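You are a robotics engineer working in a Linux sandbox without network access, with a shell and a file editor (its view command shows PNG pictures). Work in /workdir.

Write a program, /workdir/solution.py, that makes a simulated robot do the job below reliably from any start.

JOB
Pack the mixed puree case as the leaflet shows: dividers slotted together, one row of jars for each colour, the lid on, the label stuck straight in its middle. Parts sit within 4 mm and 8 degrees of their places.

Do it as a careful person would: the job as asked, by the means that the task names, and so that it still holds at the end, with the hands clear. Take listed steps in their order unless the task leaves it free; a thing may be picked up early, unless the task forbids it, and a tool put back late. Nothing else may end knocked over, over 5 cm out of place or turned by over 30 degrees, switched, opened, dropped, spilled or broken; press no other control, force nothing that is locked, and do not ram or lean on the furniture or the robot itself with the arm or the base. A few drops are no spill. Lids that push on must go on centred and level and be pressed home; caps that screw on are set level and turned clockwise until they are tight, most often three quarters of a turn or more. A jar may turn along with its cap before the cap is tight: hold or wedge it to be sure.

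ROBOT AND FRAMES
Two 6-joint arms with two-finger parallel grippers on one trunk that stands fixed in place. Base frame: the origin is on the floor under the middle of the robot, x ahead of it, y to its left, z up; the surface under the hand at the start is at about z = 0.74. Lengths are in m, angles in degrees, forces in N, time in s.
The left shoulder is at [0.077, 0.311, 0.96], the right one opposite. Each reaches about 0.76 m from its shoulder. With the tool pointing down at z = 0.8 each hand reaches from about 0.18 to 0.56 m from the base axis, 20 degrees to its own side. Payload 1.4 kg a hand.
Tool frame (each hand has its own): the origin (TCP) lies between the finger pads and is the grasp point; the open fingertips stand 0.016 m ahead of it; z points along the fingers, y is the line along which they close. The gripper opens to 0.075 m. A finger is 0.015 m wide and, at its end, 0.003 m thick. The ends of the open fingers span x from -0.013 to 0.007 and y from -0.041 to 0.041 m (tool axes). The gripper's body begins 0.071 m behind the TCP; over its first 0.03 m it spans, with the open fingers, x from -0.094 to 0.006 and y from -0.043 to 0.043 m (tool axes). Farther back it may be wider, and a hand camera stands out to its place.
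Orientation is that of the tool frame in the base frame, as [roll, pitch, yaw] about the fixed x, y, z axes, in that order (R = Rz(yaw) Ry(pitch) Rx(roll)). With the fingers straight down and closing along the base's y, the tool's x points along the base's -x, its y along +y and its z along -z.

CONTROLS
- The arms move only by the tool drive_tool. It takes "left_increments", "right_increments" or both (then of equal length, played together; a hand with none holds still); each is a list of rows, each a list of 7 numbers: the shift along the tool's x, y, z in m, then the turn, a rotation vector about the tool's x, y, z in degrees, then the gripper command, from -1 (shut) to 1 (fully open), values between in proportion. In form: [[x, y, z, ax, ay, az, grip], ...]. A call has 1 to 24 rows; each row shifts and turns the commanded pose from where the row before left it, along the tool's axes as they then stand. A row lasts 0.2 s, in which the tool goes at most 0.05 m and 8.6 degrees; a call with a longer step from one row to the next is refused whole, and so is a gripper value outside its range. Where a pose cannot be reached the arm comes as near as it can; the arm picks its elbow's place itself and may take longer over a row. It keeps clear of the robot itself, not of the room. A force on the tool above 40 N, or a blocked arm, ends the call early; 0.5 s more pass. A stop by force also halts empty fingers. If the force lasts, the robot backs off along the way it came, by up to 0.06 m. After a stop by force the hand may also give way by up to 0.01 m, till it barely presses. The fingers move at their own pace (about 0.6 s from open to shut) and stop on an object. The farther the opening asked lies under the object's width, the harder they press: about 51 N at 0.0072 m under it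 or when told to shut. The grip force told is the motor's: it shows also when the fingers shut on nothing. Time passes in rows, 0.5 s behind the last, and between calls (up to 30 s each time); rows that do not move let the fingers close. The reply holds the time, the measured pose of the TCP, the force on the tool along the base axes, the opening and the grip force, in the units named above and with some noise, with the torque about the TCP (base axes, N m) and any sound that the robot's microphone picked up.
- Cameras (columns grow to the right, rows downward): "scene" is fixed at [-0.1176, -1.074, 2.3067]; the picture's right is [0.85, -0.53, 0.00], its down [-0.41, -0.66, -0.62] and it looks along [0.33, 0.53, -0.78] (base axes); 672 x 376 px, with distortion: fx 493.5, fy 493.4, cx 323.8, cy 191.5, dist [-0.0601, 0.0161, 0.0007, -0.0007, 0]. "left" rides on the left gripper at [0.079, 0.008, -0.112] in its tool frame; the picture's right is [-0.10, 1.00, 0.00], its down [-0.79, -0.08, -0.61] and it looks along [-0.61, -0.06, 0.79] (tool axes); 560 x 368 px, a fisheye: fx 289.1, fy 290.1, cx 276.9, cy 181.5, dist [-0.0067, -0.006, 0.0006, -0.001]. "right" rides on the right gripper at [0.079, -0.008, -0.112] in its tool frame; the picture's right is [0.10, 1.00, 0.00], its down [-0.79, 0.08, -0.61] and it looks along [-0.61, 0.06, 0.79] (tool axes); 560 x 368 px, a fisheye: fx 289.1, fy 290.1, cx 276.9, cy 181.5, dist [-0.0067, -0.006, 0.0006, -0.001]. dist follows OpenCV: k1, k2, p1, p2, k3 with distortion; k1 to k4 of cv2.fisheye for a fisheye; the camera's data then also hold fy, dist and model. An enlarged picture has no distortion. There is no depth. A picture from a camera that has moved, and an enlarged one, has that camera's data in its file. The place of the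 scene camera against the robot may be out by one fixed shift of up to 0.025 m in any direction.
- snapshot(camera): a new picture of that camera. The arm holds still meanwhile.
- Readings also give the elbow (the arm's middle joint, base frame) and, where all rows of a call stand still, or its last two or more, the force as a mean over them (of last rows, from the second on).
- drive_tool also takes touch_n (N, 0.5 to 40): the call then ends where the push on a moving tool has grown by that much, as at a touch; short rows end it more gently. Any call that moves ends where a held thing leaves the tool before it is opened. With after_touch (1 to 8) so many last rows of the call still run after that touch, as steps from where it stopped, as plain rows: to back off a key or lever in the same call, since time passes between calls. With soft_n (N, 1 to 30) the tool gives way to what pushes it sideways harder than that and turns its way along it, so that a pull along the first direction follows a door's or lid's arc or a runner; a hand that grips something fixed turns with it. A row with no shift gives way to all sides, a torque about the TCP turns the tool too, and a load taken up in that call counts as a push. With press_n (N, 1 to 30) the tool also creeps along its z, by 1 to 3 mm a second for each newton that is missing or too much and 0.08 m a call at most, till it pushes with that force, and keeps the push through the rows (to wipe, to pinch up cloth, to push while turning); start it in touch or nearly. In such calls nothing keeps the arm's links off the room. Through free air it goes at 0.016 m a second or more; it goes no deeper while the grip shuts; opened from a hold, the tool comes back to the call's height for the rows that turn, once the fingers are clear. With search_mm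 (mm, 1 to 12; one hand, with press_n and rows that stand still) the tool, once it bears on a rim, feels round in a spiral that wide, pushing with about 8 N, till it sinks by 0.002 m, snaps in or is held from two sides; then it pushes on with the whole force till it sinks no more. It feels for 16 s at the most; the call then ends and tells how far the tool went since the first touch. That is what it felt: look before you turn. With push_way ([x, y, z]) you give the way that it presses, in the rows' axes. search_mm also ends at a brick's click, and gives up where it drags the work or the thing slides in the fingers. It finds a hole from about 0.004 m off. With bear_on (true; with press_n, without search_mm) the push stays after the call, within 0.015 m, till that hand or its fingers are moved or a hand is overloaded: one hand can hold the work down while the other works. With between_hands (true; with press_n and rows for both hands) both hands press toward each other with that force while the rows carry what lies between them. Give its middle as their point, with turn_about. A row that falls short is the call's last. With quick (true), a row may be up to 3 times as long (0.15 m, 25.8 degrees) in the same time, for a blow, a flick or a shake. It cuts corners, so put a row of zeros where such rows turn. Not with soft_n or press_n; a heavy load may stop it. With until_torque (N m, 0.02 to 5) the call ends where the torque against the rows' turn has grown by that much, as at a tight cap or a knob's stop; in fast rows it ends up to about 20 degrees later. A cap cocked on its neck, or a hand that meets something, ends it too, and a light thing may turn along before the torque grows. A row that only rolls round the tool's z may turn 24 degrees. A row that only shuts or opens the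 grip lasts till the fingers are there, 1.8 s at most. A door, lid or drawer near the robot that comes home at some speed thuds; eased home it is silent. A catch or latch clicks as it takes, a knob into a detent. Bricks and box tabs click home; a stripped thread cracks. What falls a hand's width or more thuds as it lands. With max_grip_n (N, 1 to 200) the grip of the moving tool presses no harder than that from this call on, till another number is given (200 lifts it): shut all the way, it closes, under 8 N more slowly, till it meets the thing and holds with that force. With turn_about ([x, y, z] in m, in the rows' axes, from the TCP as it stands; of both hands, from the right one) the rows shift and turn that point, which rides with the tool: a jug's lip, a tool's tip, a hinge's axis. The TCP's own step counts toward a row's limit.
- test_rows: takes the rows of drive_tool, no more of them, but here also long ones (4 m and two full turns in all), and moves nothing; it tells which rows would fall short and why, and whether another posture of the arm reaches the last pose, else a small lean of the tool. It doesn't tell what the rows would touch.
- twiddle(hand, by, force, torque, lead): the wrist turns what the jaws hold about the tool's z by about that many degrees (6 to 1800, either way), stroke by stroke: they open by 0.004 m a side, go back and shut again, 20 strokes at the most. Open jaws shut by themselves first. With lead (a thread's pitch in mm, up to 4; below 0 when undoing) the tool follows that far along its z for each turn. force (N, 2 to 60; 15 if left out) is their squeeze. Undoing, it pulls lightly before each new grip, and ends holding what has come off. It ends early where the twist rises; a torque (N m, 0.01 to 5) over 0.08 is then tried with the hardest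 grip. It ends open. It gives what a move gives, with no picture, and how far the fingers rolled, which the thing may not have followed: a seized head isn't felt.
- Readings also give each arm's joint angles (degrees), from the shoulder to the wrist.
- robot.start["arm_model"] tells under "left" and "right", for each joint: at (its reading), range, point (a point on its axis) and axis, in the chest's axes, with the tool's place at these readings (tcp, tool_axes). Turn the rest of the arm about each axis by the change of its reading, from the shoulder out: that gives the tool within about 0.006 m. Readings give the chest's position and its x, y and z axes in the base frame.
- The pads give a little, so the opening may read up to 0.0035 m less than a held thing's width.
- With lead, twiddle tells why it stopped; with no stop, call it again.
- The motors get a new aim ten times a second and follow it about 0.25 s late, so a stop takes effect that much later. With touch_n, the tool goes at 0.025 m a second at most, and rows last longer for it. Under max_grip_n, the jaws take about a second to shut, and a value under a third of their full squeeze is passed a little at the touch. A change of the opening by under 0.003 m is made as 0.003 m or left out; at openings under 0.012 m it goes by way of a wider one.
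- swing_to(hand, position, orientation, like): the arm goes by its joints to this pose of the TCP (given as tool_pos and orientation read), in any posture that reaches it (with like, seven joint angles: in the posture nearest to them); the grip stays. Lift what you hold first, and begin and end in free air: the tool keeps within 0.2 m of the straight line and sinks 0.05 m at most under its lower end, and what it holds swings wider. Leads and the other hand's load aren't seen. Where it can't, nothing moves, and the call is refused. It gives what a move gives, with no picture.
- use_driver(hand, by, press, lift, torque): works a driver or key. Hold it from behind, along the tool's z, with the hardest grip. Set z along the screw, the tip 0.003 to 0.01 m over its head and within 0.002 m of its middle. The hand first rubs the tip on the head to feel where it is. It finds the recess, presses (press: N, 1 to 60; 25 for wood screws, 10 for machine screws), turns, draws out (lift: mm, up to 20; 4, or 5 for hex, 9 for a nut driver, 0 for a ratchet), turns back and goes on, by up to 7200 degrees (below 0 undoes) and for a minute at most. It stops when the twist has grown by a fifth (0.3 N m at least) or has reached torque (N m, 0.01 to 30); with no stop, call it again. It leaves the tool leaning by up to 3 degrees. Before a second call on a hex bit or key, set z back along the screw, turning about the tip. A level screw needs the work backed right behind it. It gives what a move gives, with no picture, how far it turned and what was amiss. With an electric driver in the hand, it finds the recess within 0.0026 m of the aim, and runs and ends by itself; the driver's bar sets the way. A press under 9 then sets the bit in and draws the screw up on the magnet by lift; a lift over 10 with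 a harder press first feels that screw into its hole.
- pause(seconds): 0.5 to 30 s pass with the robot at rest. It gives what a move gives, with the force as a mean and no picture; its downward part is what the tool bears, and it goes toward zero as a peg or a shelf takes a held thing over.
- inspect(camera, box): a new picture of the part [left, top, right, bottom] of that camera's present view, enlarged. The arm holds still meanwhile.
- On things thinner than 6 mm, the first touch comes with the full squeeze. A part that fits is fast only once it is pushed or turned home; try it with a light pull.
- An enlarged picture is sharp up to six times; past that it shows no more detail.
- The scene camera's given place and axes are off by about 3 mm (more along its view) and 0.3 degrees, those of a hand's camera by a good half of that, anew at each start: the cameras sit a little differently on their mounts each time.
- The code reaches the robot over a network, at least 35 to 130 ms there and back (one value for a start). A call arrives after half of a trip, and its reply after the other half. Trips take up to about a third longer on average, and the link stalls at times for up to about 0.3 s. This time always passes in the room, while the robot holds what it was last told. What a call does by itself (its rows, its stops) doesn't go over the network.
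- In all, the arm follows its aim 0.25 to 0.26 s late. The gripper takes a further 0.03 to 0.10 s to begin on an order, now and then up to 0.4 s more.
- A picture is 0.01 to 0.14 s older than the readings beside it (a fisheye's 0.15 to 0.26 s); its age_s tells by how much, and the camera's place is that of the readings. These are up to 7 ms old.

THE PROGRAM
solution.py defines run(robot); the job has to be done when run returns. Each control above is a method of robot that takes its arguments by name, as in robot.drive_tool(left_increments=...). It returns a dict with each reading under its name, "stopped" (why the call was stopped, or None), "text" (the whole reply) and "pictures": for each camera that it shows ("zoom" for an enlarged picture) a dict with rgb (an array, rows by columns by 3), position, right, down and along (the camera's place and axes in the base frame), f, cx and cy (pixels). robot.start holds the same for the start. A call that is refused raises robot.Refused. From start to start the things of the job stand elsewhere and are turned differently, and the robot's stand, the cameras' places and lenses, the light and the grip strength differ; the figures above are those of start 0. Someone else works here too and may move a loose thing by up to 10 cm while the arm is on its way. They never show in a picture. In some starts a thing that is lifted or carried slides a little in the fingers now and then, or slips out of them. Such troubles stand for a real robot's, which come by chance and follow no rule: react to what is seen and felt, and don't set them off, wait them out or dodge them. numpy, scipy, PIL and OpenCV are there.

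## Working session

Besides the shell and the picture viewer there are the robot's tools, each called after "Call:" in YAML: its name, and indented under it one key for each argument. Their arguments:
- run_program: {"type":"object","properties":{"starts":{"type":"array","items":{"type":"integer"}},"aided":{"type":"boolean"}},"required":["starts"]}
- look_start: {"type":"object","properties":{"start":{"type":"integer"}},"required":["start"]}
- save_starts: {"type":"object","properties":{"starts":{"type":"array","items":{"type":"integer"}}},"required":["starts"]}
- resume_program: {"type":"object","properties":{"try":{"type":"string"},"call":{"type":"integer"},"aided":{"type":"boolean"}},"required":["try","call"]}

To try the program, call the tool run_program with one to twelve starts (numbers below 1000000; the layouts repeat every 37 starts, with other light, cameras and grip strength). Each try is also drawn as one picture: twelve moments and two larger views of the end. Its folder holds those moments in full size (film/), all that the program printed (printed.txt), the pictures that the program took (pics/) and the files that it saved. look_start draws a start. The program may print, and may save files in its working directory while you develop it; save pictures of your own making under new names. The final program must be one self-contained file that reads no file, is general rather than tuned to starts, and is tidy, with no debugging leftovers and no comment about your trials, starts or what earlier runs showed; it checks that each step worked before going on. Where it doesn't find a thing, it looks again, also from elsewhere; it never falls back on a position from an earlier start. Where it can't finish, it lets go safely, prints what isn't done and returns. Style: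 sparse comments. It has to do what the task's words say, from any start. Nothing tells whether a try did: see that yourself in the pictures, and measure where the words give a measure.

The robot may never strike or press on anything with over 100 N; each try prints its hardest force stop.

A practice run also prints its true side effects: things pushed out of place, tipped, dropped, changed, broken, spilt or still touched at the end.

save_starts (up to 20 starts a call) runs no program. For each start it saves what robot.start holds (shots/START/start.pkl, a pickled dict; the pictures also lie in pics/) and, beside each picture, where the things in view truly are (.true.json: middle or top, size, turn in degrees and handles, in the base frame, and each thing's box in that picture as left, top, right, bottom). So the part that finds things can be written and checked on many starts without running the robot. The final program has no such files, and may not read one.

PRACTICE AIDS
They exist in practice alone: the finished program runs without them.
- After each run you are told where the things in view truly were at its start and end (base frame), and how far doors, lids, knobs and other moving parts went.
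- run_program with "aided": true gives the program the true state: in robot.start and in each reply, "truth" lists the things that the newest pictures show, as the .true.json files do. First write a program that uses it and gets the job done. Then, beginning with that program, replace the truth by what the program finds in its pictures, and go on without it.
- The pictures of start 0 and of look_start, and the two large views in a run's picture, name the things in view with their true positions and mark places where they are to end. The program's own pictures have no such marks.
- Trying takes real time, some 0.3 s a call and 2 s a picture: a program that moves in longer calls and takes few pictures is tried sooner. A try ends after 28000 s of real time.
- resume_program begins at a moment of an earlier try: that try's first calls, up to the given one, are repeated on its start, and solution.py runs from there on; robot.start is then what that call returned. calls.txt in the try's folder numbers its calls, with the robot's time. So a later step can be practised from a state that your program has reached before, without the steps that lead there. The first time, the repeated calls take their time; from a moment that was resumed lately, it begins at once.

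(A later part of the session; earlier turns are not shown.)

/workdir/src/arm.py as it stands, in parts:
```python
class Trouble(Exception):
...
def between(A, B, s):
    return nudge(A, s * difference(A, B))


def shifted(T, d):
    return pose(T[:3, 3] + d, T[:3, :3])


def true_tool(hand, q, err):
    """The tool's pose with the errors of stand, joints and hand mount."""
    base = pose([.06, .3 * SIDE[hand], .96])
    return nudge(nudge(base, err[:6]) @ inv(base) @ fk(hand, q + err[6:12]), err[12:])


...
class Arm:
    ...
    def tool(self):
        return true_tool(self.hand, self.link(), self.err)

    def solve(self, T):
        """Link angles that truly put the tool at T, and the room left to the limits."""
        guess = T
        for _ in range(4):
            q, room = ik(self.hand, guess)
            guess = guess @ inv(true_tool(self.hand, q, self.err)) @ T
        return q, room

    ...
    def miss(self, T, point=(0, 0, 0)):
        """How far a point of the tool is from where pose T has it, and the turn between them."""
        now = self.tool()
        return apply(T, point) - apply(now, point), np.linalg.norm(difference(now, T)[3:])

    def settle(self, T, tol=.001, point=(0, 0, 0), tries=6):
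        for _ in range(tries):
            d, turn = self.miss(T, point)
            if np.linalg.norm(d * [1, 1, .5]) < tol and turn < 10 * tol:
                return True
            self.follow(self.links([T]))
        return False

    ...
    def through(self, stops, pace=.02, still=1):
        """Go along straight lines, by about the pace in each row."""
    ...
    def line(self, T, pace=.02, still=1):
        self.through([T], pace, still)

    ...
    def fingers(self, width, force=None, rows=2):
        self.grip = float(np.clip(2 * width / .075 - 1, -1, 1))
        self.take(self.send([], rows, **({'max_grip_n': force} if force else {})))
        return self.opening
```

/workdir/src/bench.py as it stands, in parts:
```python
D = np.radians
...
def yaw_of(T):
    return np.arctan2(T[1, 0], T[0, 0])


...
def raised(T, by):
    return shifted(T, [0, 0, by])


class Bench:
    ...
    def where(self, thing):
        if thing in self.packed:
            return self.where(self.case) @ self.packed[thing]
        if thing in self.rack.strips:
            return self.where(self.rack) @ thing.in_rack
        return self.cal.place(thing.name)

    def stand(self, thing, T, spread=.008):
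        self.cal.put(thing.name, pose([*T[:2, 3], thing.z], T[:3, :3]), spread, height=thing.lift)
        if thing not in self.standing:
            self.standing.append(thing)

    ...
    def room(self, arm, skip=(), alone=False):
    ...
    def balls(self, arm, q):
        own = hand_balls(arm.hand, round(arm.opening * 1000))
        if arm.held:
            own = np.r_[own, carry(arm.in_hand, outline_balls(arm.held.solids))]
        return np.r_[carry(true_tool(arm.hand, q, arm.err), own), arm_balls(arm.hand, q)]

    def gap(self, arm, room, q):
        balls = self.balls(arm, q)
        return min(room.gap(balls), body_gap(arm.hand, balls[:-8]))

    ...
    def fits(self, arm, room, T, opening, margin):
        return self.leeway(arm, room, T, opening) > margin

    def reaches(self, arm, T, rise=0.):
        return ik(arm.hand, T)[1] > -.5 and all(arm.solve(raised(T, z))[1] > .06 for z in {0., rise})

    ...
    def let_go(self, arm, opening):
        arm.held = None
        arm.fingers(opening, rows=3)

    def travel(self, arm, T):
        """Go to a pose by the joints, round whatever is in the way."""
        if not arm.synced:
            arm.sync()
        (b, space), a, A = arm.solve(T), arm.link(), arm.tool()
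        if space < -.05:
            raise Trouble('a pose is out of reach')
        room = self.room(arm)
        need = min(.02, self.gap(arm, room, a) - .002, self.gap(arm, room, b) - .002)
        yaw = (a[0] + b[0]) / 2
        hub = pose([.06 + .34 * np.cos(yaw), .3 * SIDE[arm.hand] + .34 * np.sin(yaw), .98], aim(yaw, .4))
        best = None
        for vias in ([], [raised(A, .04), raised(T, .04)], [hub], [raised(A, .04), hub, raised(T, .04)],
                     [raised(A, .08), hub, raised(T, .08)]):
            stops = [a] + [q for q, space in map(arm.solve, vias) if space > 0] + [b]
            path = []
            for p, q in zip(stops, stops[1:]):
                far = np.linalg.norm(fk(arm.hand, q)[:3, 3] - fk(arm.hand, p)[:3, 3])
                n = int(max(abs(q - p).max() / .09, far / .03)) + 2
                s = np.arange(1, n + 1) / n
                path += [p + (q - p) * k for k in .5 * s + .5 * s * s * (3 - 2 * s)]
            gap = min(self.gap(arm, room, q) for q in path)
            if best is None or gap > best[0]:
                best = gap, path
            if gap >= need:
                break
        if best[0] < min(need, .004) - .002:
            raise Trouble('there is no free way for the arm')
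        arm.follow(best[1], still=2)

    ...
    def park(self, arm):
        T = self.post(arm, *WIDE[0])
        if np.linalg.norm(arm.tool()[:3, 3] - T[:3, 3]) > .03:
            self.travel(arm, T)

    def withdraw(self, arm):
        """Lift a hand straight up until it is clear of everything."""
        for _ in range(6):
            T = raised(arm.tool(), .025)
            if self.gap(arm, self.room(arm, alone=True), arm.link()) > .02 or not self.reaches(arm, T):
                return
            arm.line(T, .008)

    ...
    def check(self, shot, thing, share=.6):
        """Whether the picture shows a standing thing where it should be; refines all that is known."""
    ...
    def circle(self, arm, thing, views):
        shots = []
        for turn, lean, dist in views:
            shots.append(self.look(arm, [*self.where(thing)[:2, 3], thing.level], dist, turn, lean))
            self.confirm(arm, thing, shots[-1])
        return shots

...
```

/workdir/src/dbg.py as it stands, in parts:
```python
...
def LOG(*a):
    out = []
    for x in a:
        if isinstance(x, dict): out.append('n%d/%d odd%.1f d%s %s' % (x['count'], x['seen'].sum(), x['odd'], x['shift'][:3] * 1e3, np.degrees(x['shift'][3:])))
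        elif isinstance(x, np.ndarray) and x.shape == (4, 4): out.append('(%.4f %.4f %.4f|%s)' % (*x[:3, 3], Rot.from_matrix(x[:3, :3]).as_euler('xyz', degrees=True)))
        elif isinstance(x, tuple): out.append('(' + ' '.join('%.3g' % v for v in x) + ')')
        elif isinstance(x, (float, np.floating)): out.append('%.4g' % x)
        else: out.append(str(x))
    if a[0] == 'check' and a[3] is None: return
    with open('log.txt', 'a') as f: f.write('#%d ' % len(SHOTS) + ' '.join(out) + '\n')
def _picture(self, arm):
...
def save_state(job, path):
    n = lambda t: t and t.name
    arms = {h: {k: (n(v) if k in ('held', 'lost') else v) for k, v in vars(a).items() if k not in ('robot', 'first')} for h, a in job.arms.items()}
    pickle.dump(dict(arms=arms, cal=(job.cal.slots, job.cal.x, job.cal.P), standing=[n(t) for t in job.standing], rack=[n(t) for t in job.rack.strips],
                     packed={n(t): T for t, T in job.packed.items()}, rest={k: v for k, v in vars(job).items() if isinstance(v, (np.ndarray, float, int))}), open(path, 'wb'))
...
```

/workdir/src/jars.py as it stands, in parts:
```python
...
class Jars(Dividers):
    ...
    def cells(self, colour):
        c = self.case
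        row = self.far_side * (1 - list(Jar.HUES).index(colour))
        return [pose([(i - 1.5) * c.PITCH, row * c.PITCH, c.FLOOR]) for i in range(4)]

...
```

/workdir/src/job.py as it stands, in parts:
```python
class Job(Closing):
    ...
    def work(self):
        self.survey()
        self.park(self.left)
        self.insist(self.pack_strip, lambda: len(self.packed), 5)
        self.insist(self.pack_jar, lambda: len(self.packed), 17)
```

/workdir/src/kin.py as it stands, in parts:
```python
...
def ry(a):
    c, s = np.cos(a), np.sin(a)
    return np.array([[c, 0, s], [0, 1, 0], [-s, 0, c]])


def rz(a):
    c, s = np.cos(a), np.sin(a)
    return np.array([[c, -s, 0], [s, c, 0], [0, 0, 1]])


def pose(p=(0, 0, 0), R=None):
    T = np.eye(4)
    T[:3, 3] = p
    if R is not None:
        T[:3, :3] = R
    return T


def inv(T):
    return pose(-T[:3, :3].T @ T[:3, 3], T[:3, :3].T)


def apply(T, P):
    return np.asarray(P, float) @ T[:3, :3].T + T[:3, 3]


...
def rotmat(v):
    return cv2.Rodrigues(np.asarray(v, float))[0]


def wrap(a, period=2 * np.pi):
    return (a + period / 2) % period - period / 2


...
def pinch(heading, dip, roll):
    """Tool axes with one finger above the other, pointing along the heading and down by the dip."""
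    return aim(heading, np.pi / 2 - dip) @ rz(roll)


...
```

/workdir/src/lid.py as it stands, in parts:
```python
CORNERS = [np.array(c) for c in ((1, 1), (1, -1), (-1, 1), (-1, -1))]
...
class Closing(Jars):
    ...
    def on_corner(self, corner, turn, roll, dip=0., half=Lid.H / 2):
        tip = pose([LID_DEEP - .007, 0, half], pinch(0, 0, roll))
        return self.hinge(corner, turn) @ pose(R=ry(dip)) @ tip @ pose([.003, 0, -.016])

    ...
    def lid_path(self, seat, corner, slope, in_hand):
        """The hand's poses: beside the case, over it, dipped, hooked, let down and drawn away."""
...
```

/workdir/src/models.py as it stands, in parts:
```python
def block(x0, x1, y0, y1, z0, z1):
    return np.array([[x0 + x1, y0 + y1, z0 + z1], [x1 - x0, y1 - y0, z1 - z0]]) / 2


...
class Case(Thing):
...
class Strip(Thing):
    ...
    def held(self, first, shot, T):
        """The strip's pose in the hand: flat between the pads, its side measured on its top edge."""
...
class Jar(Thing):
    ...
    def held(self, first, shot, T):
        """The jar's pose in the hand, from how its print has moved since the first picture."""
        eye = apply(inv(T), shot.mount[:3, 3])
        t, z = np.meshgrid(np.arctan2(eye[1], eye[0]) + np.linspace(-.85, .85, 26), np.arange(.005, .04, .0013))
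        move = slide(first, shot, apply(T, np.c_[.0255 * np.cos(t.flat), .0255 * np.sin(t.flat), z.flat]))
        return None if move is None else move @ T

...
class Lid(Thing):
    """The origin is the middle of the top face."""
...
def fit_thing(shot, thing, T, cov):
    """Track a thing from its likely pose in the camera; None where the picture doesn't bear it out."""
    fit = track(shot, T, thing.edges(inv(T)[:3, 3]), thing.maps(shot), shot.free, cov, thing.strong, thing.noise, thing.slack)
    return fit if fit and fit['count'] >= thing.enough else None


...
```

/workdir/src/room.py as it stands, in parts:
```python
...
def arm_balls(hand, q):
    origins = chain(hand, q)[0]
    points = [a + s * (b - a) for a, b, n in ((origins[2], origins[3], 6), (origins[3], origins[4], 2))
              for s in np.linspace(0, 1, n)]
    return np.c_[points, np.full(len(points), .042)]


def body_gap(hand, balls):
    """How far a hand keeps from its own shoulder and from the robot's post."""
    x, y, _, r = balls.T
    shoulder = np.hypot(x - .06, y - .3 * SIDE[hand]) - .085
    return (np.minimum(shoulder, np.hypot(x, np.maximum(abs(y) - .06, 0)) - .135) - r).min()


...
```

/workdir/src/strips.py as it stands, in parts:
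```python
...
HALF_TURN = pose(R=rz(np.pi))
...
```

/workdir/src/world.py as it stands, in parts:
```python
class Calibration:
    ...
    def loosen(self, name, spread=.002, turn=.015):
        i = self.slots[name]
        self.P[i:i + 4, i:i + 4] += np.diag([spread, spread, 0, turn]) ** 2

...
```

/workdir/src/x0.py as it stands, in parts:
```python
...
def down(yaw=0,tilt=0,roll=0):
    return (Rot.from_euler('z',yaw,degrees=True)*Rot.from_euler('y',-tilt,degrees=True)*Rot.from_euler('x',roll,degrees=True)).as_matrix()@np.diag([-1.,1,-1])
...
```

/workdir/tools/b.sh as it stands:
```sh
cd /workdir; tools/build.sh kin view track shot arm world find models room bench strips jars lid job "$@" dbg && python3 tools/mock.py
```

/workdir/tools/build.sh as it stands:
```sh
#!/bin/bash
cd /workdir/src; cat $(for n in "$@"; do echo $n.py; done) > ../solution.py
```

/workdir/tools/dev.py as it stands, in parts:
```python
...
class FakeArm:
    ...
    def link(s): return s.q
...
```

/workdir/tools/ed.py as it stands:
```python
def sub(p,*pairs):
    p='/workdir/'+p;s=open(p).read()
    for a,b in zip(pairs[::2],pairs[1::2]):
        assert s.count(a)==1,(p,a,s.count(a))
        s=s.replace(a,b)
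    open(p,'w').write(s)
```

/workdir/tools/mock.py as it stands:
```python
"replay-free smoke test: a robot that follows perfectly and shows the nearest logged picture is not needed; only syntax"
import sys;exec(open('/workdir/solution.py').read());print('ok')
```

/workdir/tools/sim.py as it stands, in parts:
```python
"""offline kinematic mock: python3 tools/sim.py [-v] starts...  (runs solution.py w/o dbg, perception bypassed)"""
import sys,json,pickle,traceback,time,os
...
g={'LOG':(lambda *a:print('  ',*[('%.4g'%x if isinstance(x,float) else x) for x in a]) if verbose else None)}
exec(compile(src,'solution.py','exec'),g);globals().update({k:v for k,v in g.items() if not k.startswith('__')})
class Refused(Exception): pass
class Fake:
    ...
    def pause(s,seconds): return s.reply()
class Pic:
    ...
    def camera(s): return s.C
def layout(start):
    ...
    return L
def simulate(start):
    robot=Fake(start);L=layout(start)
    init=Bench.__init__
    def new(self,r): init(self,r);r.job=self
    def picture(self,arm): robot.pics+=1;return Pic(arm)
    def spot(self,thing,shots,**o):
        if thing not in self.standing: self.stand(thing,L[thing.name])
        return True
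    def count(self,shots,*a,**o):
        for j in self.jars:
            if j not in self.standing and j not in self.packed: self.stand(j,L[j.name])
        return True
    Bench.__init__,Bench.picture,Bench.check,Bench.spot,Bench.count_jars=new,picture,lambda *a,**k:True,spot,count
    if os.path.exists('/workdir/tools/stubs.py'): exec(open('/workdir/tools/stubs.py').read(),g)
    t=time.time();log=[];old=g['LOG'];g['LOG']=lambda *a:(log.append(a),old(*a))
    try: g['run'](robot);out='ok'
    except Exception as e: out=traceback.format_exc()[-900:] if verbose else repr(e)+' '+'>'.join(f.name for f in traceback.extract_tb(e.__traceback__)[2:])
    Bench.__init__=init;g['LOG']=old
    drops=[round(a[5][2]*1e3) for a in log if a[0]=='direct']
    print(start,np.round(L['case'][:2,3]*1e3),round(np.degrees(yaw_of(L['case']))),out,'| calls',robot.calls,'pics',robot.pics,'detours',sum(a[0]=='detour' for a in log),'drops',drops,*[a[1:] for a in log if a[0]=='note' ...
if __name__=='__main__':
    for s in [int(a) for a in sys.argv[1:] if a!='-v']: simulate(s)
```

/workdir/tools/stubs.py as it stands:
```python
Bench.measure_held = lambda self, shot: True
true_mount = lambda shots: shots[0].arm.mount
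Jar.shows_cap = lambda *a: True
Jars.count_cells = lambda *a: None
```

```bash
cd /workdir/tools; cat > t_lid2.py <<'E'
from sim import *
for st in map(int,sys.argv[1:]):
    r=Fake(st);job=Job(r);r.job=job;L=layout(st);job.rack.strips=[]
    for t in (job.case,job.rack,job.lid,job.label): job.stand(t,L[t.name])
    arm=job.right;W=job.where(job.lid);room=job.room(arm,[job.lid],True)
    for corner in CORNERS:
        c=(apply(W,[*corner*[.125,.093],0])-W[:3,3])[:2]
        if c[0]>0: continue
        for roll in D([90,-90]):
            print(st,'right' if c[1]<0 else 'left',round(np.degrees(roll)),end=' ')
            for turn in D([-45,-30,-15,0,15,30,45]):
                s=''
                for dip in D([10,18,28,36]):
                    T=W@job.on_corner(corner,turn,roll,dip,.019);b=shifted(T,[*-.035*T[:2,2],.004])
                    s+='r' if not job.reaches(arm,T) else 'u' if not job.reaches(arm,T,.08+.3*dip) else 'b' if not job.reaches(arm,b,.05) else 'c' if not all(job.fits(arm,room,P,.05,.003) for P in (T,b)) else '+'
                s+='/'
                for slope in D([9,15,22,30]):
                    w=[]
                    for F in (pose(),HALF_TURN):
                        p=job.lid_path(pose([0,0,.078])@F,corner,slope,inv(job.on_corner(corner,turn,roll)))
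                        w.append('r' if not all(job.reaches(arm,p[k]) for k in (1,4,7)) else 's' if not all(job.reaches(arm,p[k]) for k in (0,8)) else 'c' if not all(job.fits(arm,room,p[k],.036,.001) for k in (0,1,4,7,8)) else '+')
                    s+=min(w,key='+csr'.index)
                print(s,end='  ')
            print()
E
timeout 300 python3 t_lid2.py 0 2 1 16 14
```

```text
0 left 90 rrrr/rrrr  rrrr/rrrr  rrrr/rrrr  rrrr/rrrr  cbrr/rrrr  rcc+/rrrr  rbc+/+rrr  
0 left -90 rrrr/rrrr  rrrr/rrrr  ruuu/rrrr  cccc/rrrr  cccc/rrsr  cccc/++cc  rccc/++cc  
0 right 90 b+++/rrrr  ++++/rrrr  ++++/rrrr  +++u/rrsc  rrrr/+++c  rrrr/+++c  rrrr/rrsr  
0 right -90 r+++/rrrr  r+++/rrrr  +rrr/rrrr  rrrr/rrrr  rrrr/rrrr  rrrr/rrrr  rrrr/rrrr  
2 left 90 rrrr/ssss  rrrr/rrrr  rrrr/rrrr  rrrr/rrrr  crrr/rrrr  bc+b/rrrr  rc++/srrr  
2 left -90 rrrr/rrrr  rrrr/rrrr  rrrr/rrrr  ccuu/rrrr  cccc/rrrr  cccc/ssss  cccc/++cc  
2 right 90 rc++/rrrr  ++++/rrrr  ++++/rrrr  ++++/rrrr  b+uu/rrsc  rrrr/+++c  rrrr/+++c  
2 right -90 rc++/rrsc  rc++/rrrr  ccrr/rrrr  rrrr/rrrr  rrrr/rrrr  rrrr/rrrr  rrrr/rrrr  
1 left 90 rrrr/rrrr  rrrr/rrrr  rrrr/rrrr  rrrr/rrrr  rrbb/sscc  rrrb/+++c  rrbb/s++c  
1 left -90 rruu/rrrr  bccu/rrrr  cccc/rrrr  cccc/rrrr  rccc/rrrr  rrb+/rrrr  rrbb/rrrr  
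1 right 90 ++++/rrrr  ++++/rrrr  +++u/rrrr  rruu/rrrr  rrrr/rrrr  rrrr/rrrr  rrrr/rrrr  
1 right -90 rc+b/rrrr  +rrr/rrrr  rrrr/rrrr  rrrr/rrrr  rrrr/rsss  rrrr/++cc  rrrr/cccc  
16 left 90 rrrr/rrrr  rrrr/rrrr  rbcc/rrrr  rrcc/rrrr  rrcc/rrrr  rccc/srrr  cccc/rsrr  
16 left -90 cccc/rrrr  cccc/rrrr  bccc/rrrr  rccc/rrrr  rrcc/s+cc  rrcc/++cc  rccb/++cc  
16 right 90 ++rr/rrrr  rrrr/rrrr  rrrr/rrrs  rrrr/++cc  rrrr/+++c  rrrr/rsss  rrrr/rrrr  
16 right -90 +rrr/rrrr  rrrr/rrrr  rrrr/rrrr  rrrr/rrrr  rrrr/rrrr  rrrr/rrrr  rrrr/rrrr  
14 left 90 rrrr/rsss  rrrr/rrrr  rrrr/rrrr  rrrr/rrrr  rrrr/rrrr  rrrr/rrrr  rrrr/rrrr  
14 left -90 rruu/rrrr  uccu/rrrr  cccc/rrrr  cccc/rrrr  rbcc/rrrr  rrrb/sscc  rrrr/cccc  
14 right 90 ++++/rrrr  ++++/rrrr  ++++/rrrr  ruuu/rrrr  rrrr/rrrr  rrrr/cc+c  rrrr/ssss  
14 right -90 rbbr/rrrr  brrr/rrrr  rrrr/rrrr  rrrr/rrrr  rrrr/rrrr  rrrr/rrrr  rrrr/rrrr  
```

```bash
cd /workdir; cat > src/lid.py <<'E'


LID_DEEP = .017
IN_GRIP = np.diag([.004, .004, .004, .09, .05, .05]) ** 2


def hinges():
    """Places where the lid's skirt can lie on the lower finger; x points along the fingers."""
    for k, (a, b) in enumerate([(Lid.B, Lid.A), (Lid.A, Lid.B)] * 2):
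        for along, turn in product(np.linspace(.02 - b, b - .02, 2 * int(b / .03)), D(range(-45, 46, 15))):
            yield pose(R=rz((k + 1) * np.pi / 2)) @ pose([-a, along, -Lid.H], rz(turn))


def on_skirt(hinge, roll, dip=0., half=Lid.H / 2):
    return hinge @ pose(R=ry(dip)) @ pose([LID_DEEP, 0, half], pinch(0, 0, roll)) @ pose([.003, 0, -.016])


def lid_jaws(dip):
    """The opening at which both fingers touch the level lid."""
    return (Lid.H + LID_DEEP * np.sin(dip)) / np.cos(dip)


def backed(T, by, up=0.):
    return shifted(T, [*-by * T[:2, 2] / np.hypot(*T[:2, 2]), up])


class Closing(Jars):
    """Takes the lid by its edge, hooks the far corner on the case and lets it down."""

    def lid_path(self, in_hand, seat, slope):
        """The hand's poses: beside the case, over it, dipped, hooked, let down and drawn away."""
        corner = np.sign(inv(in_hand)[:2, 3])
        far = pose([*-corner * [Lid.A - Lid.WALL, Lid.B - Lid.WALL], -Lid.H])
        lean = rotmat(slope * np.r_[corner[::-1] * [Lid.A, -Lid.B], 0] / np.hypot(Lid.A, Lid.B))
        poses = [self.where(self.case) @ seat @ pose([*-corner * np.add(Case.OUTER, out), height - Lid.WALL], lean) @ inv(in_hand @ far)
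                 for height, out in ((.025, -.03), (.012, .005), (-.016, .005), (-.016, -.002), (-.025, -.002))]
        return poses + [backed(poses[-1], .035, .004)]

    def lid_puts(self, in_hand, room):
        """The ways to put the held lid on: cost, seat and slope."""
        arm = self.right
        for F in (pose(), HALF_TURN):
            seat = pose([0, 0, Case.H + Lid.WALL]) @ F
            for slope in D([9, 11, 13, 16]):
                path = self.lid_path(in_hand, seat, slope)
                if all(self.reaches(arm, T) for T in path) and all(self.fits(arm, room, T, .036, .001) for T in path[4:]):
                    yield slope / D(5) + .05 / min(arm.solve(T)[1] for T in path), seat, slope
                    break

    def lid_lift(self, hinge, roll, dip, carry):
        """The hand's poses that raise the lid's edge until the lid lies flat between the fingers."""
        poses = []
        for s in np.linspace(0, 1, 4):
            raise_ = pose([.16 * (1 - np.cos(s * carry)), 0, .16 * np.sin(s * carry)])
            poses.append(self.where(self.lid) @ on_skirt(hinge @ raise_, roll, dip + s * (carry - dip), lid_jaws((1 - s) * dip) / 2))
        return poses + [raised(poses[-1], .05 + .1 * carry)]

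    def plan_lid(self):
        arm, L = self.right, self.where(self.lid)
        room, plans = self.room(arm, [self.lid], True), []
        for hinge, roll in product(hinges(), D([90, -90])):
            for dip in D([12, 18, 24, 30, 36]):
                T, opening = L @ on_skirt(hinge, roll, dip, lid_jaws(dip) / 2), lid_jaws(dip) + .012
                if self.reaches(arm, T) and self.reaches(arm, backed(T, .03, .004), .05) and \
                        all(self.fits(arm, room, P, opening, .002) for P in (T, backed(T, .03, .004))):
                    break
            else:
                continue
            put = min((way[0] for way in self.lid_puts(inv(on_skirt(hinge, roll)), room)), default=None)
            for carry in D([12, 18, 24, 30, 36]) if put else []:
                if all(self.reaches(arm, T) and self.fits(arm, room, T, .04, .002) for T in self.lid_lift(hinge, roll, dip, carry)):
                    slant = abs(wrap(yaw_of(hinge), np.pi / 2))
                    plans.append((put + (dip + carry) / D(15) + slant, hinge, roll, dip, carry))
                    break
        LOG('lid plans', len(plans))
        return min(plans, key=lambda plan: plan[0], default=None)
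E
tools/b.sh x3; cat > tools/t_lid.py <<'E'
from sim import *
g['LOG']=lambda *a:print(a[1],end=' plans: ')
for st in map(int,sys.argv[1:]):
    r=Fake(st);job=Job(r);r.job=job;L=layout(st);job.rack.strips=[]
    for t in (job.case,job.rack,job.lid,job.label): job.stand(t,L[t.name])
    t=time.time();p=job.plan_lid();I=lambda v:np.round(v).astype(int).tolist()
    print(st,I(L['case'][:2,3]*1e3),round(np.degrees(yaw_of(L['case']))),I(L['lid'][:2,3]*1e3),p and ('%.1f'%p[0],I(((L['lid']@p[1])[:2,3]-L['lid'][:2,3])*1e3),I(np.degrees([yaw_of(L['lid']@p[1]),*p[2:]])),[round(np.degrees(w[2])) for w in job.lid_puts(inv(on_skirt(*p[1:3])),job.room(job.right,[job.lid],True))]),'%.0fs'%(time.time()-t),flush=True)
E
cd tools; export OMP_NUM_THREADS=1;  (timeout 400 python3 t_lid.py 0 1 2 3 4 5 6 7 8 9 > /tmp/a.txt 2>&1 & timeout 400 python3 t_lid.py 10 11 12 13 14 15 16 17 18 19 >/tmp/b.txt 2>&1; wait); cat /tmp/a.txt /tmp/b.txt | cut -c1-150 | sed 's/array//g' | tail -24
```

```text
ok
23 plans: 0 [488, -68] 91 [616, -416] ('4.6', [-37, -120], [35, 90, 12, 12], [9]) 1s
21 plans: 1 [505, -60] 1 [557, -398] ('4.6', [-85, -111], [-11, 90, 18, 12], [9]) 1s
20 plans: 2 [470, -25] 86 [642, -336] ('4.0', [-86, 56], [-7, -90, 18, 12], [9]) 1s
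25 plans: 3 [563, -67] -2 [624, -406] ('4.6', [-107, -91], [-38, 90, 18, 12], [9]) 1s
0 plans: 4 [414, -52] 97 [634, -380] None 1s
7 plans: 5 [498, -74] 91 [589, -413] ('5.1', [-94, -104], [-30, -90, 18, 12], [9]) 1s
4 plans: 6 [447, -78] -84 [609, -401] ('5.5', [-93, 44], [-29, -90, 30, 12], [9]) 1s
11 plans: 7 [356, -59] -176 [547, -399] ('5.0', [-88, -109], [-12, 90, 18, 18], [9]) 1s
14 plans: 8 [393, -30] 162 [580, -360] ('4.1', [-99, -99], [-3, 90, 18, 12], [9]) 1s
16 plans: 9 [450, -73] 179 [587, -406] ('4.0', [-78, -116], [-8, 90, 12, 12], [9]) 1s
4 plans: 10 [467, -206] -86 [597, -564] ('6.1', [-94, 0], [-36, -90, 30, 12], [11]) 1s
19 plans: 11 [537, -153] -96 [615, -472] ('5.1', [-86, 57], [-22, -90, 30, 12], [9]) 1s
12 plans: 12 [456, -92] -95 [579, -450] ('5.6', [-83, 113], [-5, -90, 30, 18], [11]) 1s
21 plans: 13 [584, -188] -97 [679, -524] ('4.9', [-82, -86], [-23, -90, 18, 12], [9]) 1s
0 plans: 14 [401, -51] -88 [524, -369] None 1s
22 plans: 15 [547, -121] -93 [703, -487] ('4.7', [-87, -81], [-26, -90, 18, 12], [9]) 1s
8 plans: 16 [499, -131] 94 [628, -464] ('5.0', [-103, 10], [5, -90, 30, 12], [9]) 1s
8 plans: 17 [452, -128] -92 [634, -465] ('5.9', [-94, 4], [-8, -90, 36, 12], [11]) 1s
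21 plans: 18 [446, -48] 176 [627, -414] ('3.9', [-95, -72], [-2, 90, 12, 12], [9]) 1s
24 plans: 19 [505, -121] 177 [571, -435] ('4.6', [-96, -102], [-17, 90, 18, 12], [9]) 1s
```

```bash
cd /workdir; cat >> src/lid.py <<'E'

    def fetch_lid(self):
        arm = self.right
        arm.fingers(.075)
        self.cal.loosen('lid')
        self.circle(arm, self.lid, [(20, 30, .28), (0, 40, .24)])
        plan = self.plan_lid()
        if plan is None:
            raise Trouble('there is no way to take the lid to the case')
        _, hinge, roll, dip, carry = plan
        LOG('note', 'lid plan', self.where(self.lid) @ hinge, np.degrees([roll, dip, carry]))
        G = on_skirt(hinge, roll, dip, lid_jaws(dip) / 2)
        arm.fingers(lid_jaws(dip) + .012)
        self.travel(arm, backed(self.where(self.lid) @ G, .03, .05))
        if not self.check(self.picture(arm), self.lid, .4):
            raise Trouble('the lid is not where it was')
        T = self.where(self.lid) @ G
        arm.line(backed(T, .03, .004), .008)
        arm.settle(backed(T, .025, .002), .0015)
        self.picture(arm)
        arm.line(T, .005)
        arm.settle(T, .0015)
        self.picture(arm)
        width = arm.fingers(0, 9, 5)
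        LOG('width', width, lid_jaws(dip))
        self.picture(arm)
        if width < .022:
            arm.fingers(lid_jaws(dip) + .012, rows=3)
            arm.line(backed(T, .03, .004), .008)
            raise Trouble('the fingers missed the lid')
        path = self.lid_lift(hinge, roll, dip, carry)
        arm.held, arm.in_hand = self.lid, inv(on_skirt(hinge, roll))
        self.standing.remove(self.lid)
        arm.through(path[1:-1], .006)
        LOG('width', arm.opening, arm.fingers(0, 25, 3))
        self.picture(arm)
        arm.line(path[-1], .01)
        LOG('width', arm.opening)
        self.picture(arm)

    def watch(self, arm, shot, spread):
        """Measure how a hand holds its thing, in a picture from the other hand."""
        R, p = arm.in_hand[:3, :3].T, arm.in_hand[:3, 3]
        A = np.block([[R, -R @ np.cross(np.eye(3), p)], [np.zeros((3, 3)), R]])
        fit = fit_thing(shot, arm.held, inv(shot.camera()) @ arm.tool() @ arm.in_hand, A @ spread @ A.T)
        LOG('watch', arm.held.name, fit)
        if not fit or fit['share'] < .5:
            raise Trouble(f'the {arm.held.name} is not seen in the hand')
        arm.in_hand = inv(arm.tool()) @ shot.camera() @ fit['T']

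    def put_lid(self):
        arm, eye = self.right, self.left
        room = self.room(arm, alone=True)
        ways = list(self.lid_puts(arm.in_hand, room))
        if not ways:
            raise Trouble('the lid does not reach the case')
        _, seat, slope = min(ways, key=lambda way: way[0])

        def goal(k):
            return self.lid_path(arm.in_hand, seat, slope)[k]
        eye.fingers(.075)
        self.cal.loosen('case')
        self.circle(eye, self.case, [(0, 30, .32)])
        self.travel(arm, goal(0))
        self.watch(arm, self.picture(eye), IN_GRIP)
        arm.line(goal(1), .008)
        self.watch(arm, self.picture(eye), IN_GRIP / 9)
        point = apply(arm.in_hand, -np.sign(inv(arm.in_hand)[:3, 3]) * [Lid.A, Lid.B, 0])
        arm.settle(goal(1), .002, point)
        for k in (2, 3, 4):
            arm.line(goal(k), .003)
            LOG('lid', k, arm.miss(goal(k), point)[0] * 1e3, arm.miss(goal(k))[0] * 1e3)
            before = arm.in_hand
            self.watch(arm, self.picture(eye), IN_GRIP / 9)
            arm.in_hand = before
        T = goal(5)
        self.let_go(arm, .036)
        self.picture(eye)
        arm.line(T, .005)
        self.picture(eye)
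        self.withdraw(arm)
E
cat > src/x3.py <<'E'


def run(robot):
    global JOB
    job = JOB = Job(robot)
    job.work()
    job.park(job.left)
    job.park(job.right)
    robot.pause(seconds=.77)
    save_state(job, 'before_lid.pkl')
    job.fetch_lid()
    job.put_lid()
E
echo "Closing.watch = lambda *a: None" >> tools/stubs.py; tools/b.sh x3; cd tools; export OMP_NUM_THREADS=1; sed -i "s/^exec(compile(src/g['save_state']=lambda *a:None\nexec(compile(src/" sim.py; (timeout 400 python3 sim.py 6 9 > /tmp/a.txt 2>&1 & timeout 400 python3 sim.py 12 18 >/tmp/b.txt 2>&1; wait); cat /tmp/a.txt /tmp/b.txt | grep -E "^[0-9]" | cut -c1-200
```

```text
ok
6 [447. -78.] -84 Trouble('there is no free way for the arm') put_lid>travel | calls 610 pics 117 detours 0 drops [0, 0, 0, 0, 0, 0, 0, 0, 0, 0, 6, 9] ('lid plan', array([[ 0.9,  0.5,  0. ,  0.5],
9 [450. -73.] 179 ok | calls 614 pics 124 detours 0 drops [0, 0, 0, 6, 0, 0, 0, 0, 0, 0, 3, 3] ('lid plan', array([[ 1. ,  0.1,  0. ,  0.5],
12 [456. -92.] -95 Trouble('there is no free way for the arm') put_lid>travel | calls 609 pics 117 detours 0 drops [0, 0, 0, 0, 0, 0, 0, 0, 0, 0, 6, 9] ('lid plan', array([[ 1. ,  0.1,  0. ,  0.5],
18 [446. -48.] 176 Trouble('there is no free way for the arm') put_lid>travel | calls 607 pics 117 detours 0 drops [0, 0, 0, 3, 0, 0, 0, 0, 0, 0, 0, 6] ('lid plan', array([[ 1. ,  0. ,  0. ,  0.5],
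```

```bash
cd /workdir/tools; python3 - <<'E'
from ed import sub
sub('src/bench.py',"""        for vias in ([], [raised(A, .04), raised(T, .04)], [hub], [raised(A, .04), hub, raised(T, .04)],
                     [raised(A, .08), hub, raised(T, .08)]):
""","""        for rise, middle in product((0, .04, .08, .12), ([], [hub], [between(A, T, .5)])):
            vias = [raised(P, rise) for P in [A][:rise > 0] + middle + [T][:rise > 0]]
""","            gap = min(self.gap(arm, room, q) for q in path)\n","            gap = min(self.gap(arm, room, q) for q in path)\n            LOG('way', rise, len(stops), need, gap)\n")
sub('tools/sim.py',"def simulate(start):\n","def simulate(start,run=None):\n","try: g['run'](robot);","try: (run(robot,L) if run else g['run'](robot));","*[a[1:] for a in log if a[0]=='note']","*[a[2] for a in log if a[:2]==('note','trouble')]")
sub('src/dbg.py',"    if a[0] == 'check' and a[3] is None: return\n","    if a[0] == 'check' and a[3] is None or a[0] == 'way': return\n")
E
cat > t_lid3.py <<'E'
from sim import *
def packed(r,L):
    job=Job(r);job.rack.strips=[]
    for t in (job.case,job.rack,job.lid,job.label): job.stand(t,L[t.name])
    job.jars = [Jar(colour, i) for colour in Jar.HUES for i in range(4)];job.far_side=1
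    for s in job.strips: job.packed[s]=job.seat(s)
    for k,j in enumerate(job.jars): job.packed[j]=job.cells(j.colour)[k%4]
    job.park(job.left);job.park(job.right);return job
def run(r,L):
    job=packed(r,L);job.fetch_lid();job.put_lid()
if __name__=='__main__':
    for s in [int(a) for a in sys.argv[1:] if a!='-v']: simulate(s,run)
E
cat > both.sh <<'E'
cd /workdir/tools; export OMP_NUM_THREADS=1 OPENBLAS_NUM_THREADS=1
timeout 550 python3 $1 0 1 2 3 4 5 6 7 8 9 > /tmp/a.txt 2>&1 &
timeout 550 python3 $1 10 11 12 13 14 15 16 17 18 19 > /tmp/b.txt 2>&1; wait; cat /tmp/a.txt /tmp/b.txt | cut -c1-${2:-130} | head -40
E
chmod +x both.sh; ./b.sh x3; ./both.sh t_lid3.py | sed 's/|.*//'
```

```text
ok
0 [488. -68.] 91 ok 
1 [505. -60.] 1 ok 
2 [470. -25.] 86 ok 
3 [563. -67.] -2 ok 
4 [414. -52.] 97 Trouble('there is no way to take the lid to the case') fetch_lid 
5 [498. -74.] 91 ok 
6 [447. -78.] -84 Trouble('there is no free way for the arm') put_lid>travel 
7 [356. -59.] -176 ok 
8 [393. -30.] 162 ok 
9 [450. -73.] 179 ok 
10 [ 467. -206.] -86 ok 
11 [ 537. -153.] -96 ok 
12 [456. -92.] -95 ok 
13 [ 584. -188.] -97 ok 
14 [401. -51.] -88 Trouble('there is no way to take the lid to the case') fetch_lid 
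15 [ 547. -121.] -93 ok 
16 [ 499. -131.] 94 ok 
17 [ 452. -128.] -92 Trouble('there is no free way for the arm') put_lid>travel 
18 [446. -48.] 176 ok 
19 [ 505. -121.] 177 ok 
```

```bash
cd /workdir/tools; timeout 100 python3 t_lid3.py -v 6 2>&1 | grep -A14 -E "way 0 2 0.00|way 0 2 -" | tail -16 | cut -c1-100; cat > /tmp/t.py <<'E'
import sys;sys.path.insert(0,'/workdir/tools')
from t_lid3 import *
def run(r,L):
    job=packed(r,L);job.fetch_lid()
    try: job.put_lid()
    except Trouble: pass
    arm=job.right;room=job.room(arm,alone=True);_,seat,slope=min(job.lid_puts(arm.in_hand,room),key=lambda w:w[0])
    a,b=arm.link(),arm.solve(job.lid_path(arm.in_hand,seat,slope)[0])[0];print(np.degrees(a),np.degrees(b),job.left.tool()[:3,3]*1e3)
    for s in np.linspace(0,1,6):
        q=a+(b-a)*s;B=job.balls(arm,q);print(s,'%.3f %.3f %.3f'%(room.gap(B),job.room(arm).gap(B),body_gap('right',B[:-8])),(true_tool('right',q,arm.err)@arm.in_hand)[:3,3]*1e3)
for s in (6,17): simulate(s,run)
E
timeout 100 python3 /tmp/t.py | cut -c1-150
```

```text
   way 0 2 -0.001143 -0.07333
   way 0 3 -0.001143 -0.0448
   way 0 3 -0.001143 -0.0047
   way 0.04 4 -0.001143 -0.03295
   way 0.04 5 -0.001143 -0.0395
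   way 0.04 5 -0.001143 -0.003266
   way 0.08 3 -0.001143 -0.03255
   way 0.08 4 -0.001143 -0.051
   way 0.08 4 -0.001143 -0.007428
   way 0.12 3 -0.001143 -0.03554
   way 0.12 4 -0.001143 -0.06433
   way 0.12 4 -0.001143 -0.02212
6 [447. -78.] -84 Traceback (most recent call last):
  File "/workdir/tools/sim.py", line 82, in simulate
    try: (run(robot,L) if run else g['run'](robot));out='ok'
[  9.1  36.2 134.9 -66.   52.7  80.7] [ 71.8  53.7  82.4  76.1  10.6 -33.6] [372.7 -16.7 978.6]
0.0 0.061 0.061 0.217 [ 615.2 -404.4  878.8]
0.2 -0.030 -0.030 0.206 [ 603.8 -318.   798.8]
0.4 -0.073 -0.073 0.185 [ 559.6 -245.4  765. ]
0.6000000000000001 -0.052 -0.052 0.140 [ 507.6 -186.1  777. ]
0.8 -0.005 -0.005 0.072 [ 461.1 -126.7  824.2]
1.0 0.001 0.001 0.014 [417.5 -53.1 890.3]
6 [447. -78.] -84 ok | calls 19 pics 9 detours 0 drops [] 2s
[-16.6  37.2 134.5 -69.7  98.3  91.8] [ 66.7  27.3 130.  -10.1  12.2  29.3] [372.1 -51.9 969.3]
0.0 0.088 0.088 0.222 [ 641.2 -466.1  880.8]
0.2 0.016 0.016 0.223 [ 644.1 -372.5  837.3]
0.4 -0.021 -0.021 0.222 [ 613.4 -285.   811.8]
0.6000000000000001 -0.018 -0.018 0.176 [ 560.8 -212.1  812.4]
0.8 0.005 0.005 0.102 [ 497.6 -152.7  841.2]
1.0 -0.016 -0.016 0.016 [ 427.7 -100.4  895.1]
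17 [ 452. -128.] -92 ok | calls 19 pics 9 detours 0 drops [] 2s
```

```bash
cd /workdir/tools; python3 - <<'E'
from ed import sub
sub('src/bench.py',"([], [hub], [between(A, T, .5)])):","([], [hub], straight)):",
"        best = None\n        for rise","        straight = [pose(A[:3, 3] + s * (T - A)[:3, 3], between(A, T, s)[:3, :3]) for s in np.arange(1, 7) / 7]\n        best = None\n        for rise",
"            LOG('way', rise, len(stops), need, gap)\n","",
'''    def reaches(self, arm, T, rise=0.):''','''    def allows(self, arm, room, T, opening, margin):
        return self.reaches(arm, T) and self.fits(arm, room, T, opening, margin) and room.gap(arm_balls(arm.hand, arm.solve(T)[0])) > 0

    def reaches(self, arm, T, rise=0.):''')
sub('src/lid.py',"all(self.reaches(arm, T) for T in path) and all(self.fits(arm, room, T, .036, .001) for T in path[4:])","all(self.allows(arm, room, T, .036, .001) for T in path)",
"self.reaches(arm, T) and self.fits(arm, room, T, .04, .002) for","self.allows(arm, room, T, .04, .002) for",
"""                if self.reaches(arm, T) and self.reaches(arm, backed(T, .03, .004), .05) and \\
                        all(self.fits(arm, room, P, opening, .002) for P in (T, backed(T, .03, .004))):
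""","""                if all(self.allows(arm, room, P, opening, .002) for P in (T, backed(T, .03, .004), backed(T, .03, .05))):
""")
E
./b.sh x3; ./both.sh t_lid3.py | sed 's/|.*//' | grep -v " ok"
```

```text
ok
4 [414. -52.] 97 Trouble('there is no way to take the lid to the case') fetch_lid 
14 [401. -51.] -88 Trouble('there is no way to take the lid to the case') fetch_lid 
```

Call:
run_program:
  starts: [9,18,12]
  aided: true

```text
start 9: the program ran to its end; ended at 1100 s after 790 calls; force stops 0; side effects: none; picture: runs/033_start9/film.png
truly, at the start (base frame, m): puree case middle [0.45, -0.073, 0.777], turned 179.0 degrees; long divider strip middle [0.303, -0.356, 0.772], turned -80.0 degrees; long divider strip middle [0.332, -0.351, 0.772], turned -80.0 degrees; short divider strip middle [0.362, -0.346, 0.773], turned -80.0 degrees; short divider strip middle [0.392, -0.341, 0.773], turned -80.0 degrees; short divider strip middle [0.421, -0.336, 0.773], turned -80.0 degrees; puree jar middle [0.501, 0.505, 0.774], turned 138.0 degrees; puree jar middle [0.351, 0.226, 0.774], turned -131.0 degrees; puree jar middle [0.307, 0.425, 0.774], turned 132.0 degrees; puree jar middle [0.646, 0.151, 0.774], turned -72.0 degrees; puree jar middle [0.302, 0.337, 0.774], turned 170.0 degrees; puree jar middle [0.626, 0.039, 0.774], turned 112.0 degrees; puree jar middle [0.464, 0.162, 0.774], turned 114.0 degrees; puree jar middle [0.308, 0.096, 0.774], turned -180.0 degrees; puree jar middle [0.528, 0.415, 0.774], turned -174.0 degrees; puree jar middle [0.46, 0.078, 0.774], turned -76.0 degrees
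truly, at the end (base frame, m): puree case middle [0.446, -0.073, 0.777], turned 179.0 degrees; long divider strip middle [0.446, -0.044, 0.77], turned -1.0 degrees; long divider strip middle [0.446, -0.101, 0.77], turned -1.0 degrees; short divider strip middle [0.503, -0.074, 0.769], turned 90.0 degrees; short divider strip middle [0.446, -0.073, 0.769], turned 90.0 degrees; short divider strip middle [0.389, -0.071, 0.769], turned 89.0 degrees; puree jar middle [0.418, -0.13, 0.778], turned 62.0 degrees; puree jar middle [0.531, -0.133, 0.778], turned 118.0 degrees; puree jar middle [0.359, -0.126, 0.778], turned 69.0 degrees; puree jar middle [0.474, -0.132, 0.778], turned -104.0 degrees; puree jar middle [0.361, -0.069, 0.778], turned 169.0 degrees; puree jar middle [0.531, -0.075, 0.778], turned 128.0 degrees; puree jar middle [0.418, -0.071, 0.778], turned 86.0 degrees; puree jar middle [0.473, -0.074, 0.778], turned 151.0 degrees; puree jar middle [0.362, -0.014, 0.778], turned 46.0 degrees; puree jar middle [0.533, -0.017, 0.778], turned -80.0 degrees
<run_path>.Trouble: there is no way to take the lid to the case

start 18: the program ran to its end; ended at 1172 s after 843 calls; force stops 0; side effects: none; picture: runs/033_start18/film.png
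truly, at the start (base frame, m): puree case middle [0.446, -0.048, 0.777], turned 176.0 degrees; long divider strip middle [0.342, -0.352, 0.772], turned -91.0 degrees; long divider strip middle [0.372, -0.353, 0.772], turned -91.0 degrees; short divider strip middle [0.402, -0.354, 0.773], turned -91.0 degrees; short divider strip middle [0.432, -0.354, 0.773], turned -91.0 degrees; short divider strip middle [0.462, -0.355, 0.773], turned -91.0 degrees; puree jar middle [0.405, 0.458, 0.774], turned 167.0 degrees; puree jar middle [0.573, 0.237, 0.774], turned 67.0 degrees; puree jar middle [0.633, 0.121, 0.774], turned -12.0 degrees; puree jar middle [0.634, -0.109, 0.774], turned -100.0 degrees; puree jar middle [0.361, 0.369, 0.774], turned -123.0 degrees; puree jar middle [0.49, 0.212, 0.774], turned -168.0 degrees; puree jar middle [0.529, 0.367, 0.774], turned -13.0 degrees; puree jar middle [0.369, 0.109, 0.774], turned 51.0 degrees; puree jar middle [0.666, 0.433, 0.774], turned 13.0 degrees; puree jar middle [0.377, 0.204, 0.774], turned -125.0 degrees
truly, at the end (base frame, m): puree case middle [0.444, -0.048, 0.777], turned 175.0 degrees; case lid middle [0.445, -0.046, 0.804], turned -5.0 degrees; case label middle [0.706, 0.286, 0.815], turned -74.0 degrees; strip holder middle [0.404, -0.354, 0.752], turned -91.0 degrees; lid rest middle [0.613, -0.388, 0.767], turned -81.0 degrees; leaflet middle [0.853, -0.144, 0.873], turned -89.0 degrees

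start 12: the program ran to its end; ended at 1216 s after 853 calls; force stops 0; side effects: case lid is still touched; picture: runs/033_start12/film.png
truly, at the start (base frame, m): puree case middle [0.456, -0.092, 0.777], turned -95.0 degrees; long divider strip middle [0.294, -0.389, 0.772], turned -91.0 degrees; long divider strip middle [0.324, -0.39, 0.772], turned -91.0 degrees; short divider strip middle [0.354, -0.39, 0.773], turned -91.0 degrees; short divider strip middle [0.384, -0.39, 0.773], turned -91.0 degrees; short divider strip middle [0.414, -0.391, 0.773], turned -91.0 degrees; puree jar middle [0.302, 0.212, 0.774], turned -59.0 degrees; puree jar middle [0.369, 0.111, 0.774], turned 0.0 degrees; puree jar middle [0.31, -0.202, 0.774], turned 112.0 degrees; puree jar middle [0.487, 0.088, 0.774], turned 74.0 degrees; puree jar middle [0.494, 0.27, 0.774], turned -101.0 degrees; puree jar middle [0.324, 0.303, 0.774], turned 178.0 degrees; puree jar middle [0.314, 0.402, 0.774], turned 62.0 degrees; puree jar middle [0.27, -0.057, 0.774], turned -152.0 degrees; puree jar middle [0.414, 0.441, 0.774], turned -102.0 degrees; puree jar middle [0.633, 0.065, 0.774], turned 88.0 degrees
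truly, at the end (base frame, m): puree case middle [0.456, -0.093, 0.777], turned -96.0 degrees; long divider strip middle [0.485, -0.095, 0.77], turned 84.0 degrees; long divider strip middle [0.427, -0.089, 0.77], turned 84.0 degrees; short divider strip middle [0.451, -0.149, 0.769], turned -6.0 degrees; short divider strip middle [0.456, -0.092, 0.769], turned -5.0 degrees; short divider strip middle [0.462, -0.035, 0.769], turned -6.0 degrees; puree jar middle [0.401, -0.058, 0.778], turned -66.0 degrees; puree jar middle [0.407, -0.001, 0.778], turned 78.0 degrees; puree jar middle [0.396, -0.116, 0.778], turned 99.0 degrees; puree jar middle [0.391, -0.173, 0.778], turned 56.0 degrees; puree jar middle [0.452, -0.118, 0.778], turned -154.0 degrees; puree jar middle [0.464, -0.006, 0.778], turned 100.0 degrees; puree jar middle [0.461, -0.065, 0.778], turned -12.0 degrees; puree jar middle [0.449, -0.177, 0.778], turned -135.0 degrees; puree jar middle [0.516, -0.07, 0.778], turned -164.0 degrees; puree jar middle [0.506, -0.185, 0.778], turned 62.0 degrees
<run_path>.Trouble: there is no free way for the arm
```

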